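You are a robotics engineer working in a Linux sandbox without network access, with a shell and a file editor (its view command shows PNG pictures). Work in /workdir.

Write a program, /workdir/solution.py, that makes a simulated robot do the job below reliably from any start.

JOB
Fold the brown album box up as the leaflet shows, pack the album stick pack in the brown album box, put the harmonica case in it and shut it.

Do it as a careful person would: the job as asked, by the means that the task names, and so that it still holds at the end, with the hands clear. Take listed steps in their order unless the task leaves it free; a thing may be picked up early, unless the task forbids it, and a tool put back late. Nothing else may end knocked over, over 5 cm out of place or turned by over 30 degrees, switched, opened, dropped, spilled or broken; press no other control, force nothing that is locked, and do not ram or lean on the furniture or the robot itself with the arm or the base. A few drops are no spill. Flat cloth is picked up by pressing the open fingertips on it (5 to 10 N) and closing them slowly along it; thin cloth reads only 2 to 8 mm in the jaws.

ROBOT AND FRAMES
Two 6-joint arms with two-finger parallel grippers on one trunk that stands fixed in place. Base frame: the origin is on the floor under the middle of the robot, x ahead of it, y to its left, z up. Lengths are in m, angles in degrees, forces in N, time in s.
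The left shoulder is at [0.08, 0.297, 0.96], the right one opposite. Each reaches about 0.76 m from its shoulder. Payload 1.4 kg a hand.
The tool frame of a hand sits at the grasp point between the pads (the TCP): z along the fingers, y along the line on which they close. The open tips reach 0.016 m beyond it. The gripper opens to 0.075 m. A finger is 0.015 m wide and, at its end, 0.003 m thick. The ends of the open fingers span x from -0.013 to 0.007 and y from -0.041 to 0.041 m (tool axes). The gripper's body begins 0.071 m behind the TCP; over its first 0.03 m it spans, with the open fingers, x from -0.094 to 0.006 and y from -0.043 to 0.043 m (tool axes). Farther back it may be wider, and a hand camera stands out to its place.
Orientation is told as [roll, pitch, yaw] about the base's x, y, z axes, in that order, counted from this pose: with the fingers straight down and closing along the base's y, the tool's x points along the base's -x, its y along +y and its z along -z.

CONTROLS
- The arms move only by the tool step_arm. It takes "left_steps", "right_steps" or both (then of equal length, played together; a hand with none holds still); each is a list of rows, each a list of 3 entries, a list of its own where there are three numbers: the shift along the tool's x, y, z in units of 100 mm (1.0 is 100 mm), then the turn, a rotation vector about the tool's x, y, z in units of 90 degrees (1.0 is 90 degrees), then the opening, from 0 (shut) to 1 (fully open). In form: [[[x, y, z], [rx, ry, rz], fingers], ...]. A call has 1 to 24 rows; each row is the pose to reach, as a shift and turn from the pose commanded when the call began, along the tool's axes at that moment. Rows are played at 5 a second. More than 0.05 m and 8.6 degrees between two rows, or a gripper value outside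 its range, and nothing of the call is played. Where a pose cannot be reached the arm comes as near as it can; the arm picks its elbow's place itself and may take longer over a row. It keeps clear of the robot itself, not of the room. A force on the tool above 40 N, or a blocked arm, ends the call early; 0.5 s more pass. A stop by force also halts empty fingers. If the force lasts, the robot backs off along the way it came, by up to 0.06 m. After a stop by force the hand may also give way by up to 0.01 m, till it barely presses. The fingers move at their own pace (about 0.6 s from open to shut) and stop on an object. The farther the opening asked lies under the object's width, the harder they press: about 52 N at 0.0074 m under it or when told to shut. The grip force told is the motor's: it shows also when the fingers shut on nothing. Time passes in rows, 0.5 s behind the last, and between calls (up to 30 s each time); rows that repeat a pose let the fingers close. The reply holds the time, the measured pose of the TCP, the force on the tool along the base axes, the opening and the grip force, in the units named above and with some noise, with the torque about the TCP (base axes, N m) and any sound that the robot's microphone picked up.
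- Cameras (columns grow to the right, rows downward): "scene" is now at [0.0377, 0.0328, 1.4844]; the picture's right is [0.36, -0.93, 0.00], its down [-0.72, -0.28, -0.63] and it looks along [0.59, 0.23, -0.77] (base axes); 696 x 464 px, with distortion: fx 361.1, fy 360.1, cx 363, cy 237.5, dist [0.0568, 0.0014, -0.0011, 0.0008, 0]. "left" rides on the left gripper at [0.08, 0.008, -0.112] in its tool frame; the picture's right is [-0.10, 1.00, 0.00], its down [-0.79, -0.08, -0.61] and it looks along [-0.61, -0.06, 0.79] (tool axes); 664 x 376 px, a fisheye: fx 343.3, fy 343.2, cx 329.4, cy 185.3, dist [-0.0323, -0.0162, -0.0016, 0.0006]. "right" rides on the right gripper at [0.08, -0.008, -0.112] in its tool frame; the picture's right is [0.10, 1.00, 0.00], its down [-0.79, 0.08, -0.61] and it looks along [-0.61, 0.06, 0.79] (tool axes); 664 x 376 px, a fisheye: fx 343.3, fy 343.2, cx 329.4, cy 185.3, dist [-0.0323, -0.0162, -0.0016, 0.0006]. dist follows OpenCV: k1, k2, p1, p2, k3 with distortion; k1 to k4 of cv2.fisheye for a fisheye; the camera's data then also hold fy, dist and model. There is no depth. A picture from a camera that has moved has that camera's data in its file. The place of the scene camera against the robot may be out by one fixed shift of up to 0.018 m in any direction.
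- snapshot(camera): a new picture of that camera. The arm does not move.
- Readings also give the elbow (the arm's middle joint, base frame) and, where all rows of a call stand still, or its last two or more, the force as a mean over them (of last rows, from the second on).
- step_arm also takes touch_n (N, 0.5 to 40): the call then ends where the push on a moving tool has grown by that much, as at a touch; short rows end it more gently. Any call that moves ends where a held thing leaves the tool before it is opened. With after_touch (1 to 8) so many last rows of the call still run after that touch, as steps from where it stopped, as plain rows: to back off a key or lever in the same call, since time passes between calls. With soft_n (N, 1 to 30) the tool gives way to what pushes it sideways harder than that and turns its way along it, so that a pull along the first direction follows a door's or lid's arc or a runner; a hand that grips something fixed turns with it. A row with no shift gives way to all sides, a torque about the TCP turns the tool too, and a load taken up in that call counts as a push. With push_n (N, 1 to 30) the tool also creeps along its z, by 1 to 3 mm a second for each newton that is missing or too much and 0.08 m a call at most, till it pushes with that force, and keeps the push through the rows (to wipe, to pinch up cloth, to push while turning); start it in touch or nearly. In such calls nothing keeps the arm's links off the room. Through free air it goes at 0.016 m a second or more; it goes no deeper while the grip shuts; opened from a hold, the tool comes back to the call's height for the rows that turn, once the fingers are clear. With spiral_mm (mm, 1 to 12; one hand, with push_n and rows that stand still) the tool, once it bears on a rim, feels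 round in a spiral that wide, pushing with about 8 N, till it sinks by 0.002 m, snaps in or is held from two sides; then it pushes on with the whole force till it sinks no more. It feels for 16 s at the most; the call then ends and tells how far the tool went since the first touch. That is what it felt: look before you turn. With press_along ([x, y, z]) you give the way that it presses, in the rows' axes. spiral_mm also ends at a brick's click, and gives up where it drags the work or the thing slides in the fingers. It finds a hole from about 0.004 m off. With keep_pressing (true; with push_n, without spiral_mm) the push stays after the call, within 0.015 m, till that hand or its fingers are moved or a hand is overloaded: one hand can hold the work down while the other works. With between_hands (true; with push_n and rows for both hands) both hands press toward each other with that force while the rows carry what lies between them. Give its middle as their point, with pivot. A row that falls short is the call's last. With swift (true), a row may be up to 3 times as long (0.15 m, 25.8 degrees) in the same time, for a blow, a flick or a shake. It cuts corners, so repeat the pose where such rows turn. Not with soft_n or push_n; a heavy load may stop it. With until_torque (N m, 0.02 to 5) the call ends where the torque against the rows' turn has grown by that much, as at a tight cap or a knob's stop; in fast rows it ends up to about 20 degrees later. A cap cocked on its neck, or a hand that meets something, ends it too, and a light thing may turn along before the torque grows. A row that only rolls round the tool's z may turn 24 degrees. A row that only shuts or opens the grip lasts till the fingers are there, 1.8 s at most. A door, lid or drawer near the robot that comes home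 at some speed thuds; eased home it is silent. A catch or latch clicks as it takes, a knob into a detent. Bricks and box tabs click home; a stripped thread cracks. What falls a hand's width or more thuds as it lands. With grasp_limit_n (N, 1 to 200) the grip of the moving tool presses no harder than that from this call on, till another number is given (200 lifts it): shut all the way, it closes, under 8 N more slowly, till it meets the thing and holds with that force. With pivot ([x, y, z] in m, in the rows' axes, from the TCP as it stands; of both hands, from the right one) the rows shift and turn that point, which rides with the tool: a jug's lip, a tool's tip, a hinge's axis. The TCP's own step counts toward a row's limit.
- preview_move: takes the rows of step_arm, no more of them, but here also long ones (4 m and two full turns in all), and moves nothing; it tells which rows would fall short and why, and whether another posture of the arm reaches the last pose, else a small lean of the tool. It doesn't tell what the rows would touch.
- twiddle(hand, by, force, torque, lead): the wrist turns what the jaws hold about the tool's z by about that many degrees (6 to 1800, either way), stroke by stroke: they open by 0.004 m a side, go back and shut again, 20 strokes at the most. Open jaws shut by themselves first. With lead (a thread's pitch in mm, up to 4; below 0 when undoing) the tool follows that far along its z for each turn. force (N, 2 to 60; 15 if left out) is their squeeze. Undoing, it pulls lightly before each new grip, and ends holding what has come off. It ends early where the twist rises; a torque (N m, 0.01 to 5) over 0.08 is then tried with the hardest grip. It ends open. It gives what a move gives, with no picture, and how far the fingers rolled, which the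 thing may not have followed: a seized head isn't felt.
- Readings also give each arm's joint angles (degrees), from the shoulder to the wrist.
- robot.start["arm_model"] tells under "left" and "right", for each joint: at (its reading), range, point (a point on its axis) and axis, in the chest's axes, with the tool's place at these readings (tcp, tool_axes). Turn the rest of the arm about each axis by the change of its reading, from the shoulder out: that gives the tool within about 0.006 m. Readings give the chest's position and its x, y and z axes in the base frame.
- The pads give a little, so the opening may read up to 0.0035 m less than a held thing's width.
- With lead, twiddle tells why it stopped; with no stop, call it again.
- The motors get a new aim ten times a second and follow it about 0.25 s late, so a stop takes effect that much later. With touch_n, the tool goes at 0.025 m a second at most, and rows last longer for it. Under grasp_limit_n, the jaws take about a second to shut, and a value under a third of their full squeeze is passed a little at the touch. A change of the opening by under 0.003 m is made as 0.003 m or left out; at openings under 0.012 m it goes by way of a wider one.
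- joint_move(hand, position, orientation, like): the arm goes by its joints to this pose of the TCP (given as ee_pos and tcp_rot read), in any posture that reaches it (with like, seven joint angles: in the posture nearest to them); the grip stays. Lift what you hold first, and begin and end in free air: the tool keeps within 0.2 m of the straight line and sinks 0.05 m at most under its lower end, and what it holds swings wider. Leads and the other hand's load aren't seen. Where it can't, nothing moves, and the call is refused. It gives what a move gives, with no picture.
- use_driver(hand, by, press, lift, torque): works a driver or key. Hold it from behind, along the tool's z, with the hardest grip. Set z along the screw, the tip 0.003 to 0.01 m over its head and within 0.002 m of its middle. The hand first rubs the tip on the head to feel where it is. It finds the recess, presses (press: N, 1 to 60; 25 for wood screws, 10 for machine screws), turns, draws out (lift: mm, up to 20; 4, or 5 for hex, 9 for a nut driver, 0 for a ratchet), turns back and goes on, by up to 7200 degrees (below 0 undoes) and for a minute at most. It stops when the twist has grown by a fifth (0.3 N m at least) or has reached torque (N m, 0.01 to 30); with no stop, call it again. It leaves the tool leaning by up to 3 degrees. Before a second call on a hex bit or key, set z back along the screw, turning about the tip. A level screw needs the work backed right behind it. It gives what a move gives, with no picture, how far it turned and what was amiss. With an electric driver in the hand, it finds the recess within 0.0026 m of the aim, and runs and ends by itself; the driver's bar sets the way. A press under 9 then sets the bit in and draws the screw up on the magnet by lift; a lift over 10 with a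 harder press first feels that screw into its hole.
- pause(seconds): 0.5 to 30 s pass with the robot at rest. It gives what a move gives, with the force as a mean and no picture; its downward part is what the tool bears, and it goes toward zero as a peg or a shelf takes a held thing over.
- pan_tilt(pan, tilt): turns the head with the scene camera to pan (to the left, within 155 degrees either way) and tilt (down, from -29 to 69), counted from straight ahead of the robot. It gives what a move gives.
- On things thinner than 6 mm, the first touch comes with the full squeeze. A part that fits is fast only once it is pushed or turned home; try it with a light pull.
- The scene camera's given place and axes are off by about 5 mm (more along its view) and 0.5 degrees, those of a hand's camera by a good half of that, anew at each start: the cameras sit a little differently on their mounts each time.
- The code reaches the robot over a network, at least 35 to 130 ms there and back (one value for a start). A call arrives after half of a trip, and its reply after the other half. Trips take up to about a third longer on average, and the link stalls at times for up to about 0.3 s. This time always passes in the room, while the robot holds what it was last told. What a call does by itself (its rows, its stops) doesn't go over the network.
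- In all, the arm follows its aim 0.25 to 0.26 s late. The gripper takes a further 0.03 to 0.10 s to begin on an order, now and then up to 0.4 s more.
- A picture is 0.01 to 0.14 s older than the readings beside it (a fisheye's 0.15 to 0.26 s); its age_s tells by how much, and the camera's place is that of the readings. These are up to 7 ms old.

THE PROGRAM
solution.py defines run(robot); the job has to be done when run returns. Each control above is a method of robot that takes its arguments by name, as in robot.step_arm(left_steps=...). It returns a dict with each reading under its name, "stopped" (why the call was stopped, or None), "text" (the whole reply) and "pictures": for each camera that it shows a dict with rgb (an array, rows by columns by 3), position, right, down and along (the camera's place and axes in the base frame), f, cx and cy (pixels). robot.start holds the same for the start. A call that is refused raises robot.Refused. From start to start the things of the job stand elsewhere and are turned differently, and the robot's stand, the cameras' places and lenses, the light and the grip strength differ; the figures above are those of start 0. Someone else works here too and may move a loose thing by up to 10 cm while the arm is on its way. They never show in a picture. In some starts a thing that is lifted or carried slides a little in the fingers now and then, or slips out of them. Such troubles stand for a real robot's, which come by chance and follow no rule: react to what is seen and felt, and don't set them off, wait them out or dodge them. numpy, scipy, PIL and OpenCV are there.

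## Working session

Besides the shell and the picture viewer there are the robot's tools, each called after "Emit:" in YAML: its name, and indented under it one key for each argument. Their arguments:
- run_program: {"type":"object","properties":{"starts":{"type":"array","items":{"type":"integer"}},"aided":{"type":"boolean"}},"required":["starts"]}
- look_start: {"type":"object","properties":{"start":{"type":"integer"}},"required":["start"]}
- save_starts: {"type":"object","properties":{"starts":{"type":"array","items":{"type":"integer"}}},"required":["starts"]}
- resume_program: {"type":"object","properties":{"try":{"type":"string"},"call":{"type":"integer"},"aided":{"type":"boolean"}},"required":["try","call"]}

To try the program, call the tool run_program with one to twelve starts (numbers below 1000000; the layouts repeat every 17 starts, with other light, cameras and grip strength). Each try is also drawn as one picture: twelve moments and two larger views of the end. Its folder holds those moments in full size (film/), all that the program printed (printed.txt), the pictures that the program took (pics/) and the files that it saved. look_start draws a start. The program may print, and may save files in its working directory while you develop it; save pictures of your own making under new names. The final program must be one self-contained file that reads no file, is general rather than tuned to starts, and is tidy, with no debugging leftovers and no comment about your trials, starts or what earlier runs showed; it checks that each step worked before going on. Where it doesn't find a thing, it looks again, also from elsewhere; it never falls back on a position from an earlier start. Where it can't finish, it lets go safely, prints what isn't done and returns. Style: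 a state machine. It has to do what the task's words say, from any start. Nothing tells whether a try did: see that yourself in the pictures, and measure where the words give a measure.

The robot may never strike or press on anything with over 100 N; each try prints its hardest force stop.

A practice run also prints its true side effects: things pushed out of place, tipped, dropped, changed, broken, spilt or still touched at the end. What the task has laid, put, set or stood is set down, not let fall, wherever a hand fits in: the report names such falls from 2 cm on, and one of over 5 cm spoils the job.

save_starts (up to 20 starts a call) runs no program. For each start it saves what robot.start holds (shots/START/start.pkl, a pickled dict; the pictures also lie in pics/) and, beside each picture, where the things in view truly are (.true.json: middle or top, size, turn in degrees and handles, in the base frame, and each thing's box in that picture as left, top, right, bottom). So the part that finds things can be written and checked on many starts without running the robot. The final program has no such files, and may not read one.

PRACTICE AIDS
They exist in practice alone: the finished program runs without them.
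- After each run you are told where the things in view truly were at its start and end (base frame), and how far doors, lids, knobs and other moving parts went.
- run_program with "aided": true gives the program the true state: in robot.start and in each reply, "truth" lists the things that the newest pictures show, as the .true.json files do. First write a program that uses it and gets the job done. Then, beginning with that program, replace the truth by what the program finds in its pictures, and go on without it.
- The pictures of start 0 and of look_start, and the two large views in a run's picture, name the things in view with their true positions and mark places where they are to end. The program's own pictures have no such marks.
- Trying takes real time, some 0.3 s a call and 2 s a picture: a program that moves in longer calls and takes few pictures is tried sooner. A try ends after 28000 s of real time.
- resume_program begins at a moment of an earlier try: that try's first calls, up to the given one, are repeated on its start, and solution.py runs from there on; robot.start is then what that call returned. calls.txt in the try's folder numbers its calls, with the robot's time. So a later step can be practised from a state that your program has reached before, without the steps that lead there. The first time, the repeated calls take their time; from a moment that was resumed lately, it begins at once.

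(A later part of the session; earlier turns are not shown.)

```bash
cd /workdir/dev; python3 - <<'E'
s=open('mock.py').read()
s=s.replace("    if os.environ.get('FAST')","""    hd=G['Tucker'].hold_down; cnt=dict(h=0,r=0,s=0)
    def hold(s,arm):
        res=hd(s,arm); cnt['h']+=1; print('hold',res,s.offset) if os.environ.get('FAIL') else 0
        return not os.environ.get('FAIL') or cnt['h']>1
    G['Tucker'].hold_down=hold
    if os.environ.get('FAIL'):
        def failing(kind,name,key,n):
            f=getattr(G[kind],name)
            def g(*a):
                f(*a); cnt[key]+=1; return cnt[key]>n
            setattr(G[kind],name,g)
        failing('Roller','clamp','r',3)
        G['Job'].AFTER_SETBACK={}
        failing('Closer','settle','s',3)
    if os.environ.get('FAST')""")
open('mock.py','w').write(s)
E
./mk.sh; (FAIL=1 python3 mock.py 12 1 > /tmp/a.txt 2>&1 & python3 mock.py 6 0 7 > /tmp/b.txt 2>&1; wait); cat /tmp/a.txt /tmp/b.txt | cut -c1-160; for n in 12 1; do sed -n '/^== front 0/,/^== pack 0/p;/^== lid 0/,$p' /tmp/mock/$n/log.txt | grep -E "^== (front|lid)|ROOM|PLACE|Error" | cut -c1-110; done
```

```text
hold False -5.5
hold False -8.5
hold False -5.5
hold False -5.5
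hold False -5.5
The box is folded, packed and shut.
mock 12 time 1232 calls 648 oor 0 cpu 19
hold False -5.5
hold False -8.5
hold False -5.5
hold False -5.5
hold False -5.5
The box is folded, packed and shut.
mock 1 time 1269 calls 672 oor 0 cpu 24
The box is folded, packed and shut.
mock 6 time 796 calls 428 oor 0 cpu 17
The box is folded, packed and shut.
mock 0 time 795 calls 433 oor 0 cpu 18
The box is folded, packed and shut.
mock 7 time 805 calls 431 oor 0 cpu 21
== front 0 call 167 t=320 
ROOM [('l', 'side R', 48, -1, 20), ('r', 0, -1, 20)] '11') [300.  180.   23.2]
== front 1 call 195 t=379 
ROOM [('l', 'side R', 48, -1, 20), ('r', 0, -1, 20)] '11') [300.  180.   23.2]
== front 2 call 221 t=435 
ROOM [('l', 'side R', 48, -1, 15), ('r', 0, -1, 20)] '9') [300.  180.   23.2]
== front 3 call 247 t=490 
ROOM [('l', 'side R', 48, -1, 15), ('r', 0, -1, 25)] '8') [300.  180.   23.2]
PLACE [302.6 171.   23.2] -> [400.   60.   23.2] 9 16 cpu 0
ROOM [('r', 'back ear L', -1, 15)] '16') [400.   60.   23.2]
== lid 0 call 441 t=862 
ROOM [('l', 1, 15), ('r', -1, 25)] '12') [480.  -20.   29.2]
== lid 1 call 491 t=955 
ROOM [('l', 1, 15), ('r', -1, 25)] '12') [480.  -20.   29.2]
== lid 2 call 535 t=1032 
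ROOM [('l', 1, 15), ('r', -1, 20)] '12') [480.  -20.   29.2]
== lid 3 call 579 t=1110 
ROOM [('l', 1, 20), ('r', -1, 25)] '11') [480.  -20.   29.2]
== front 0 call 176 t=337 
ROOM [('l', 'side R', 48, -1, 0), ('r', 35, -1, 25)] '18') [400.  180.   34.3]
== front 1 call 203 t=396 
ROOM [('l', 'side R', 48, -1, 0), ('r', 35, -1, 25)] '18') [400.  180.   34.3]
== front 2 call 229 t=453 
ROOM [('l', 'side R', 48, -1, 5), ('r', 35, -1, 25)] '18') [400.  180.   34.3]
== front 3 call 255 t=509 
ROOM [('l', 'side R', 48, -1, 10), ('r', 35, -1, 25)] '18') [400.  180.   34.3]
== lid 0 call 451 t=881 
PLACE [440.  100.   34.3] -> [460.  100.   22.3] 4 21 cpu 0
ROOM [('l', 1, 0), ('r', -1, 20)] '21') [460.  100.   22.3]
== lid 1 call 512 t=987 
ROOM [('l', 1, 0), ('r', -1, 20)] '21') [460.  100.   22.3]
== lid 2 call 557 t=1066 
ROOM [('l', 1, 0), ('r', -1, 25)] '20') [460.  100.   22.3]
== lid 3 call 602 t=1145 
ROOM [('l', 1, -5), ('r', -1, 20)] '18') [460.  100.   22.3]
```

```bash
cd /workdir/runs; sed -n '212,236p' 095_start76/calls.txt | awk '{printf "%s:%.1f ", $1,$2-p; p=$2}'; echo; sed -n '248,280p' 104_start131/calls.txt | awk '{printf "%s:%.1f ", $1,$2-p; p=$2}'; echo; grep -h "OOR" {093,095,100,102,103}_*/log.txt | sed 's/.*OOR//; s/[0-9.]\+/N/g' | sort | uniq -c | sort -rn | head; grep -H "OOR" {093,095,100,102,103}_*/log.txt | grep -E "roll_down|clamp|lock|bend_over" | cut -c1-200 | head; cd ../dev; sed -n '/^def hand_balls/,/^def /p' src/*.py | head -20; sed -n '/^class Site/,/^class Role/p' src/60_plan.py
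```

```text
212:481.7 213:1.0 214:1.1 215:1.4 216:1.0 217:1.0 218:1.1 219:1.0 220:1.5 221:1.7 222:0.9 223:1.8 224:0.9 225:2.0 226:2.0 227:1.5 228:2.0 229:1.2 230:2.3 231:1.6 232:2.6 233:1.3 234:0.9 235:3.6 236:1.7 
248:535.2 249:2.3 250:1.8 251:1.6 252:3.2 253:1.6 254:3.3 255:1.3 256:1.5 257:1.0 258:1.1 259:1.0 260:1.0 261:1.0 262:1.4 263:2.1 264:2.0 265:1.4 266:0.9 267:4.2 268:3.6 269:3.5 270:3.6 271:3.6 272:4.2 273:4.3 274:1.0 275:1.4 276:1.8 277:5.2 278:1.1 279:1.2 280:0.1 
      2 : row N (row N: the arm would meet the other arm; short by N m and N degrees)
      1 : row N (row N: the arm can't take that pose from this posture; short by N m and N degrees)
      1 : row N (row N: joint N at its end (N is at the shoulder); short by N m and N degrees)
095_start76/log.txt:233 lock R B(-13,1) A(7,1) th0 w20 !right hand OOR: row 1 (row 1: the arm would meet the other arm; short by 0.023 m and 3.0 degrees)
095_start76/log.txt:234 lock R B(-16,1) A(12,1) th1 w28 box(319,208,26) !right hand OOR: row 1 (row 1: the arm would meet the other arm; short by 0.029 m and 1.0 degrees)
def hand_balls(p, R, width):
    """Middles and radii of balls that fill the hand at one or many poses; the first two are its fingertips."""
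    w = width / 2
    balls = np.array([(x, s * y, z, r) for x, y, z, r in (
        (0, w + 0.002, 0.009, 0.007), (-0.035, w + 0.004, -0.03, 0.012), (-0.07, 0.025, -0.09, 0.03),
        (-0.015, 0.025, -0.09, 0.028)) for s in (1, -1)] + [(0.08, 0, -0.12, 0.032), (-0.044, 0, -0.17, 0.05)])
    return p[..., None, :] + balls[:, :3] @ np.swapaxes(R, -1, -2), balls[:, 3]


def turned(points, angles):
class Site:
    """The table, the leaflet that stands on it and the robot's own platform."""

    AMPLE = 25      # mm or degrees of room, more than which is no better

    def __init__(self, table, leaflet):
        self.table, self.leaflet = table, leaflet

    def clearance(self, points):
        x, y, z = np.moveaxis(self.leaflet.local(points), -1, 0)
        leaflet = np.max([0.451 * z - 0.892 * x, 0.976 * (x - 0.193) + 0.217 * z, abs(y) - 0.21, z - 0.265], 0)
        return np.minimum(leaflet, np.maximum(points[..., 0] - PLATFORM[1][0], points[..., 2] - PLATFORM[1][2]))

    def inside_edge(self, points):
        return (TABLE_SIZE / 2 - abs(self.table.local(points)[..., :2])).min(-1)

    def footing(self, boxes):
        """How far the box's base is from the table's edge at each of these places."""
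        base = turned(rectangle(2 * HALF_X, 2 * HALF_Y) / 1000, boxes[:, 2]) + boxes[:, None] * (0.001, 0.001, 0)
        return self.inside_edge(base).min(1)

    def room(self, hand, poses, boxes=((0, 0, 0),)):
        """The least room that an arm has at these poses, with the box at each of these places."""
        boxes, least = np.array(boxes, float), self.AMPLE
        for pose in poses:
            sent = [pose, pose.but(at=pose.at + pose.push / 250)] if np.linalg.norm(pose.push) > 5 else [pose]
            p, R = placed(sent, boxes)
            middles, radii = hand_balls(p, R, pose.width)
            clear = self.clearance(middles[:, 0]) - radii
            clear[:, 4:] = np.minimum(clear[:, 4:], (middles[:, 0, 4:, 2] - TABLE - radii[4:]) * 2)
            if len(sent) > 1:
                clear = np.minimum(clear, np.maximum(*(middles[:, 1] - PLATFORM[1])[..., ::2].T).T - radii + 0.01)
            if pose.push[2] < 0:
                clear[:, :2] = np.minimum(clear[:, :2], self.inside_edge(middles[:, 0, :2]))
            least = np.minimum(least, np.minimum(joint_room(hand, p, R).min(1), clear.min(1) * 1000))
        return least


class Role:
```

```bash
cd /workdir/dev; grep -n "^JOINT_LOW\|^JOINT_HIGH" src/10_geom.py; sed -n '/^def joint_room/,/^def /p;/^def inverse/,/^def /p' src/10_geom.py; cat > /tmp/q.py <<'E'
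import sys
sys.path.insert(0,'/workdir/dev')
from lib import *
np.set_printoptions(suppress=True,precision=0,linewidth=150)
for way,box in (((0,-1,20),(298,215,24)),((0,-1,20),(300,180,23)),((0,-1,20),(308,100,16)),((0,-1,25),(317,199,25)),((35,-1,25),(388,175,24))):
    r=Roller(CARD.frames(box,{"side L":85,"side R":85}),*way); print(way,box)
    for st in [Roller.DOWN[i] for i in (1,3,4,5)]:
      for extra in (0,9):
        pose=r.station(*st[:5],st[5]+extra); q=inverse('right',pose.tcp,pose.R)[0]
        p,R,points,axes=forward('right',q); load=-(np.cross(axes,p+R@pose.point-points)@pose.push); load*=15/max(np.linalg.norm(load/STIFFNESS@axes),15)
        if extra==0: print('  ',q,end='')
        else: print(q-load/STIFFNESS, joint_room('right',pose.tcp[None],pose.R[None]))
h=Pitcher(CARD.frames((298,215,24),{"side L":85,"side R":85}),'side R',48,-1,20); p=h.pose(0); print(inverse('left',p.tcp,p.R)[0], limb_points('left',p.tcp,p.R)*1000)
r=Roller(CARD.frames((298,215,24),{"side L":85,"side R":85}),0,-1,20); p=r.station(*Roller.DOWN[4]); print(limb_points('right',p.tcp,p.R)*1000, p.tcp*1000, (p.tcp+p.R@(0.08,0,-0.112))*1000)
E
python3 /tmp/q.py; grep -n "^PLATFORM" src/*.py
```

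```text
121:JOINT_LOW = np.array([-148, -88, 2, -88, 2, -118.0])
122:JOINT_HIGH = np.array([148, 118, 175, 88, 178, 118.0])
def inverse(hand, p, R):
    """Joint angles for one or many tool poses, and by how many mm the arm is short of being stretched out."""
    wrist = p - 0.1663 * R[..., 2] - 0.044 * R[..., 0] - ROOT[hand]
    q1 = np.arctan2(wrist[..., 1], wrist[..., 0])
    c, s = np.cos(q1), np.sin(q1)
    ahead = [R[..., 0, k] * c + R[..., 1, k] * s for k in range(3)]
    dip = np.arctan2(-R[..., 2, 2], ahead[2])
    u = wrist[..., 0] * c + wrist[..., 1] * s - 0.074 * np.cos(dip) - 0.02
    w = wrist[..., 2] + 0.074 * np.sin(dip)
    span = np.hypot(u, w)
    bend = np.arccos(np.clip((span ** 2 - UPPER ** 2 - FORE ** 2) / (2 * UPPER * FORE), -1, 1))
    q2 = (np.arctan2(u, w) - np.arctan2(FORE * np.sin(bend), UPPER + FORE * np.cos(bend))) / RAD
    q3 = bend / RAD + FORE_BEND
    q5 = np.arccos(np.clip(R[..., 1, 2] * c - R[..., 0, 2] * s, -1, 1))
    x, y = (np.sin(dip) * ahead[k] + np.cos(dip) * R[..., 2, k] for k in range(2))
    q = np.stack([q1 / RAD, q2, q3, dip / RAD - (q2 + q3 - 90), q5 / RAD, np.arctan2(y, -x) / RAD], -1)
    return q, (UPPER + FORE - span) * 1000


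def joint_room(hand, p, R):
def joint_room(hand, p, R):
    """How far poses are from the arm's limits (degrees or mm, whichever is less)."""
    q, slack = inverse(hand, p, R)
    return np.minimum(np.minimum(q - JOINT_LOW, JOINT_HIGH - q).min(-1), slack)


def limb_points(hand, p, R):
(0, -1, 20) (298, 215, 24)
   [57. 51. 73. 32. 91. 35.][58. 57. 77. 36. 92. 35.] [56.]
   [60. 57. 63. 41. 99. 35.][61. 64. 67. 44. 98. 35.] [47.]
   [ 61.  60.  60.  43. 102.  35.][ 62.  67.  63.  46. 100.  35.] [41.]
   [ 60.  61.  61.  41. 102.  35.][61. 67. 64. 43. 99. 35.] [43.]
(0, -1, 20) (300, 180, 23)
   [55. 45. 85. 26. 90. 34.][56. 50. 88. 31. 91. 33.] [62.]
   [58. 50. 77. 35. 99. 34.][58. 56. 81. 38. 98. 34.] [53.]
   [ 58.  53.  75.  36. 101.  34.][59. 59. 78. 38. 99. 34.] [52.]
   [ 58.  54.  76.  34. 101.  34.][59. 59. 78. 36. 99. 34.] [54.]
(0, -1, 20) (308, 100, 16)
   [ 48.  32. 108.  16.  90.  35.][ 49.  37. 110.  21.  91.  34.] [67.]
   [ 52.  37. 101.  24.  99.  35.][ 52.  42. 104.  27.  98.  35.] [64.]
   [ 53.  39.  99.  25. 102.  35.][ 53.  45. 102.  27. 100.  35.] [63.]
   [ 53.  41. 100.  23. 102.  35.][ 53.  46. 103.  24.  99.  35.] [65.]
(0, -1, 25) (317, 199, 25)
   [55. 47. 82. 23. 92. 33.][56. 53. 85. 29. 92. 32.] [65.]
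   [ 58.  52.  74.  31. 101.  31.][59. 58. 78. 36. 99. 31.] [57.]
   [ 59.  55.  72.  32. 104.  31.][ 60.  62.  75.  37. 101.  31.] [56.]
   [ 59.  56.  73.  30. 104.  31.][ 60.  62.  76.  34. 100.  31.] [58.]
(35, -1, 25) (388, 175, 24)
   [49. 46. 85. 21. 90. 28.][50. 51. 88. 28. 90. 27.] [67.]
   [52. 50. 79. 28. 99. 26.][53. 56. 82. 33. 97. 26.] [60.]
   [ 53.  52.  77.  29. 102.  26.][54. 59. 80. 33. 99. 26.] [59.]
   [ 52.  53.  78.  27. 102.  26.][53. 59. 81. 31. 99. 26.] [61.]
[  3.  21. 128.  24. 109.  68.] [[ 116.  303. 1084.]
 [ 172.  307. 1207.]
 [ 262.  312. 1118.]
 [ 351.  318. 1030.]
 [ 360.  318.  956.]]
[[ 121. -191. 1025.]
 [ 182.  -83. 1090.]
 [ 242.   23. 1055.]
 [ 301.  128. 1019.]
 [ 311.  146.  948.]] [325. 153. 776.] [222. 106. 854.]
src/30_est.py:34:PLATFORM = (np.array([-0.3, -0.43, 0.80]), np.array([0.168, 0.43, 0.885]))
```

```bash
cd /workdir/dev; python3 - <<'E'
from ed import *
edit('60_plan.py',
 ("failures = ()       # the casts with which the step has gone wrong","failures = ()       # where the box lay each time that the step went wrong"),
 ('''    def note_failure(self, cast):
        self.failures, self.chart = (*self.failures, tuple((arm.hand, way) for arm, way in cast)), None

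    def prospects(self, site, boxes):
        """The ratings; once the step has gone wrong twice, the casts with which it did are the last resort."""
        spurned = self.failures if len(self.failures) > 1 else ()
        return {cast: np.minimum(rating, 2) if cast in spurned else rating
                for cast, rating in self.ratings(site, boxes).items()}
''','''    def note_failure(self, box):
        self.failures, self.chart = (*self.failures, np.array(box)), None

    def prospects(self, site, boxes):
        """The ratings, which count for little near a place where the step has gone wrong twice."""
        near = sum(np.linalg.norm((np.array(boxes) - box) * (1, 1, 2), axis=1) < 50 for box in self.failures)
        return {cast: rating * np.where(near > 1, 0.1, 1) for cast, rating in self.ratings(site, boxes).items()}
'''))
edit('70_job.py',
 ("(holder, grip), (arm, way) = cast = self.make_room","(holder, grip), (arm, way) = self.make_room"),
 ('self.steps["front"].note_failure(cast)','self.steps["front"].note_failure(self.belief.box)'),
 ('self.steps["lid"].note_failure(self.cast)','self.steps["lid"].note_failure(self.belief.box)'))
E
./mk.sh; (FAIL=1 python3 mock.py 12 1 > /tmp/a.txt 2>&1 & FAIL=1 python3 mock.py 7 8 > /tmp/b.txt 2>&1; wait); cat /tmp/a.txt /tmp/b.txt | grep -v ^hold | cut -c1-160; for n in 12 1 7 8; do echo "# $n"; sed -n '/^== front 0/,/^== seam 0/p;/^== lid 0/,$p' /tmp/mock/$n/log.txt | grep -E "ROOM|PLACE|Error|TROUBLE" | uniq | cut -c1-110; done
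```

```text
The box is folded, packed and shut.
mock 12 time 1275 calls 684 oor 0 cpu 23
The box is folded, packed and shut.
mock 1 time 1302 calls 692 oor 0 cpu 28
The box is folded, packed and shut.
mock 7 time 1254 calls 670 oor 0 cpu 36
The box is folded, packed and shut.
mock 8 time 1250 calls 663 oor 0 cpu 22
# 12
ROOM [('l', 'side R', 48, -1, 20), ('r', 0, -1, 20)] '11') [300.  180.   23.2]
PLACE [300.  180.   23.2] -> [340.  120.   23.2] 5 19 cpu 2
ROOM [('l', 'side R', 48, -1, 10), ('r', 35, -1, 20)] '19') [340.  120.   23.2]
ROOM [('l', 1, 15), ('r', -1, 25)] '12') [480.  -20.   29.2]
PLACE [480.  -20.   29.2] -> [520.  -60.   23.2] 4 20 cpu 1
ROOM [('l', 1, 0), ('r', -1, 25)] '20') [520.  -60.   23.2]
# 1
ROOM [('l', 'side R', 48, -1, 0), ('r', 35, -1, 25)] '18') [400.  180.   34.3]
PLACE [400.  180.   34.3] -> [420.  120.   40.3] 5 12 cpu 2
ROOM [('l', 'side R', 48, -1, 0), ('r', 35, -1, 25)] '12') [420.  120.   40.3]
PLACE [440.  100.   34.3] -> [460.  100.   22.3] 4 21 cpu 0
ROOM [('l', 1, 0), ('r', -1, 20)] '21') [460.  100.   22.3]
PLACE [460.  100.   22.3] -> [500.   60.   22.3] 4 20 cpu 1
ROOM [('l', 1, -5), ('r', -1, 25)] '20') [500.   60.   22.3]
# 7
PLACE [440.  160.   28.6] -> [440.  160.   34.6] 2 6 cpu 0
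ROOM [('l', 'side R', 48, -1, 5), ('r', 35, -1, 25)] '6') [440.  160.   28.6]
PLACE [440.  160.   28.6] -> [440.  160.   34.6] 2 6 cpu 3
ROOM [('l', 'side R', 48, -1, 5), ('r', 35, -1, 25)] '6') [440.  160.   28.6]
PLACE [440.  160.   28.6] -> [420.  200.   10.6] 5 6 cpu 3
PLACE [420.  200.   10.6] -> [420.  200.   10.6] 2 6 cpu 0
ROOM [('l', 'side R', 48, -1, 5), ('r', 35, -1, 25)] '6') [420.  200.   10.6]
PLACE [420.  200.   10.6] -> [420.  200.   10.6] 2 6 cpu 3
ROOM [('l', 'side R', 48, -1, 5), ('r', 35, -1, 25)] '6') [420.  200.   10.6]
ROOM [('l', 1, 15), ('r', -1, 20)] '15') [480.    0.   28.6]
PLACE [480.    0.   28.6] -> [440.  -20.   16.6] 4 24 cpu 1
ROOM [('l', 1, 0), ('r', -1, 10)] '24') [440.  -20.   16.6]
# 8
ROOM [('l', 'side R', 48, -1, 10), ('r', 35, -1, 20)] '19') [360. 140.  28.]
PLACE [360. 140.  28.] -> [320. 180.  28.] 4 19 cpu 1
ROOM [('l', 'side R', 48, -1, 20), ('r', 0, -1, 25)] '19') [320. 180.  28.]
ROOM [('l', 1, 15), ('r', -1, 25)] '19') [480. -20.  28.]
PLACE [480. -20.  28.] -> [520. -60.  22.] 4 20 cpu 1
ROOM [('l', 1, -10), ('r', -1, 25)] '20') [520. -60.  22.]
```

```bash
cd /workdir/dev; python3 - <<'E'
from ed import *
edit('60_plan.py',
 ("    failures = ()       # where","    FAIR = 7            # the rating under which a better place for the box is sought\n    failures = ()       # where"),
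 ('''    """Two duets in a row, through which the second hand keeps to its way."""

''','''    """Two duets in a row, through which the second hand keeps to its way."""

    FAIR = 13

'''))
edit('65_bench.py',("if rating <= 0 or rating < 7 and (","if rating <= 0 or rating < steps[0].FAIR and ("))
E
grep -n "rating = min(rating, max(12" src/65_bench.py; ./mk.sh; (python3 mock.py 12 6 4 8 > /tmp/a.txt 2>&1 & python3 mock.py 7 16 13 > /tmp/b.txt 2>&1; wait); cat /tmp/a.txt /tmp/b.txt | grep -v ^hold | cut -c1-160; for n in 12 6 4 8 7 16 13; do echo "# $n"; sed -n '/^== front 0/,/^== seam 0/p' /tmp/mock/$n/log.txt | grep -E "ROOM|PLACE|Error|TROUBLE" | uniq | cut -c1-110; done
```

```text
214:            rating = min(rating, max(12 - overhang, 1)) if overhang < 85 else 0
The box is folded, packed and shut.
mock 12 time 835 calls 443 oor 0 cpu 17
The box is folded, packed and shut.
mock 6 time 796 calls 428 oor 0 cpu 20
The box is folded, packed and shut.
mock 4 time 848 calls 447 oor 0 cpu 17
The box is folded, packed and shut.
mock 8 time 806 calls 424 oor 0 cpu 15
The box is folded, packed and shut.
mock 7 time 805 calls 431 oor 0 cpu 20
The box is folded, packed and shut.
mock 16 time 827 calls 430 oor 0 cpu 21
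The box is folded, packed and shut.
mock 13 time 800 calls 434 oor 0 cpu 17
# 12
PLACE [300.  180.   23.2] -> [340.  120.   23.2] 5 19 cpu 0
ROOM [('l', 'side R', 48, -1, 10), ('r', 35, -1, 20)] '19') [340.  120.   23.2]
# 6
PLACE [420.  260.   -7.3] -> [420.  180.   28.7] 9 10 cpu 0
PLACE [420.  180.   28.7] -> [420.  180.   28.7] 2 10 cpu 0
ROOM [('l', 'side R', 48, -1, 0), ('r', 35, -1, 25)] '10') [420.  180.   28.7]
# 4
PLACE [280.  120.   17.3] -> [340.   60.   23.3] 6 19 cpu 0
ROOM [('l', 'side R', 48, -1, 10), ('r', 35, -1, 20)] '19') [340.   60.   23.3]
# 8
ROOM [('l', 'side R', 48, -1, 10), ('r', 35, -1, 20)] '19') [360. 140.  28.]
# 7
PLACE [440.  160.   28.6] -> [440.  160.   34.6] 2 6 cpu 0
ROOM [('l', 'side R', 48, -1, 5), ('r', 35, -1, 25)] '6') [440.  160.   28.6]
# 16
PLACE [420.  240.   -5.3] -> [420.  180.   24.7] 7 8 cpu 0
PLACE [420.  180.   24.7] -> [420.  180.   24.7] 2 8 cpu 0
ROOM [('l', 'side R', 48, -1, 0), ('r', 35, -1, 25)] '8') [420.  180.   24.7]
# 13
PLACE [400.  160.   19.3] -> [400.  160.   19.3] 2 12 cpu 0
ROOM [('l', 'side R', 48, -1, 10), ('r', 35, -1, 20)] '12') [400.  160.   19.3]
```

```bash
cd /workdir/dev; python3 - <<'E'
from ed import *
edit('55_strokes.py',
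 ('''        out, up = self.measure(arm)
        if up > min(touch[1] - 10, 42):
            return True
        self.offset += 3 if out < touch[0] - 8 else -3      # the slanting fingers go far in where they fall inside
''','''        slide, rise = self.measure(arm) - touch
        if rise > -20:
            return True
        self.offset += 3 if slide < -14 else -3         # the slanting fingers go far in where they fall inside the wall
'''))
E
sed -n '/def hold_down/,/return False/p' src/55_strokes.py; ./mk.sh; FAIL=1 python3 mock.py 3 | cut -c1-100; grep -E " hold_down " /tmp/mock/3/log.txt | head -9 | cut -c1-100; ./final.sh; awk 'length>125' ../solution.py; grep -nE "truth|dbg|pickle|open\(" ../solution.py | head; python3 -m pyflakes ../solution.py 2>&1 | head -5; rm -rf ../__pycache__; cp ../solution.py sol_105.py
```

```text
    def hold_down(self, arm):
        """Sets the shut fingertips on the front wall's top, and only then presses; tells whether they stayed on it."""
        arm.glide(self.hold(40))
        arm.rig.follow({arm: self.hold(12)}, 0.008)
        arm.glide(self.hold(-2), speed=0.02, dwell=1)
        touch = self.measure(arm)
        arm.glide(self.hold(press=14))
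        arm.lead = np.zeros(3)
        slide, rise = self.measure(arm) - touch
        if rise > -20:
            return True
        self.offset += 3 if slide < -14 else -3         # the slanting fingers go far in where they fall inside the wall
        arm.glide(arm.here(), self.hold(0), self.hold(40), speed=0.04)
        return False
hold False -5.5
hold False -8.5
hold False -5.5
hold False -5.5
hold False -5.5
The box is folded, packed and shut.
mock 3 time 1326 calls 706 oor 0 cpu 23
497 hold_down R B(-4,93) A(-4,93) th-40 w0
498 hold_down R B(-5,55) A(-5,55) th-40 w0
499 hold_down R B(-0,48) A(-0,48) th-40 w0
500 hold_down R B(-7,-6) A(-7,-6) th-36 w0
501 hold_down R B(-3,97) A(-3,97) th-40 w0
502 hold_down R B(-3,97) A(-3,97) th-40 w0
503 hold_down R B(-5,56) A(-5,56) th-41 w0
504 hold_down R B(-7,46) A(-7,46) th-41 w0
505 hold_down R B(-12,-7) A(-12,-7) th-36 w0
compiled
python3.13: No module named pyflakes
```

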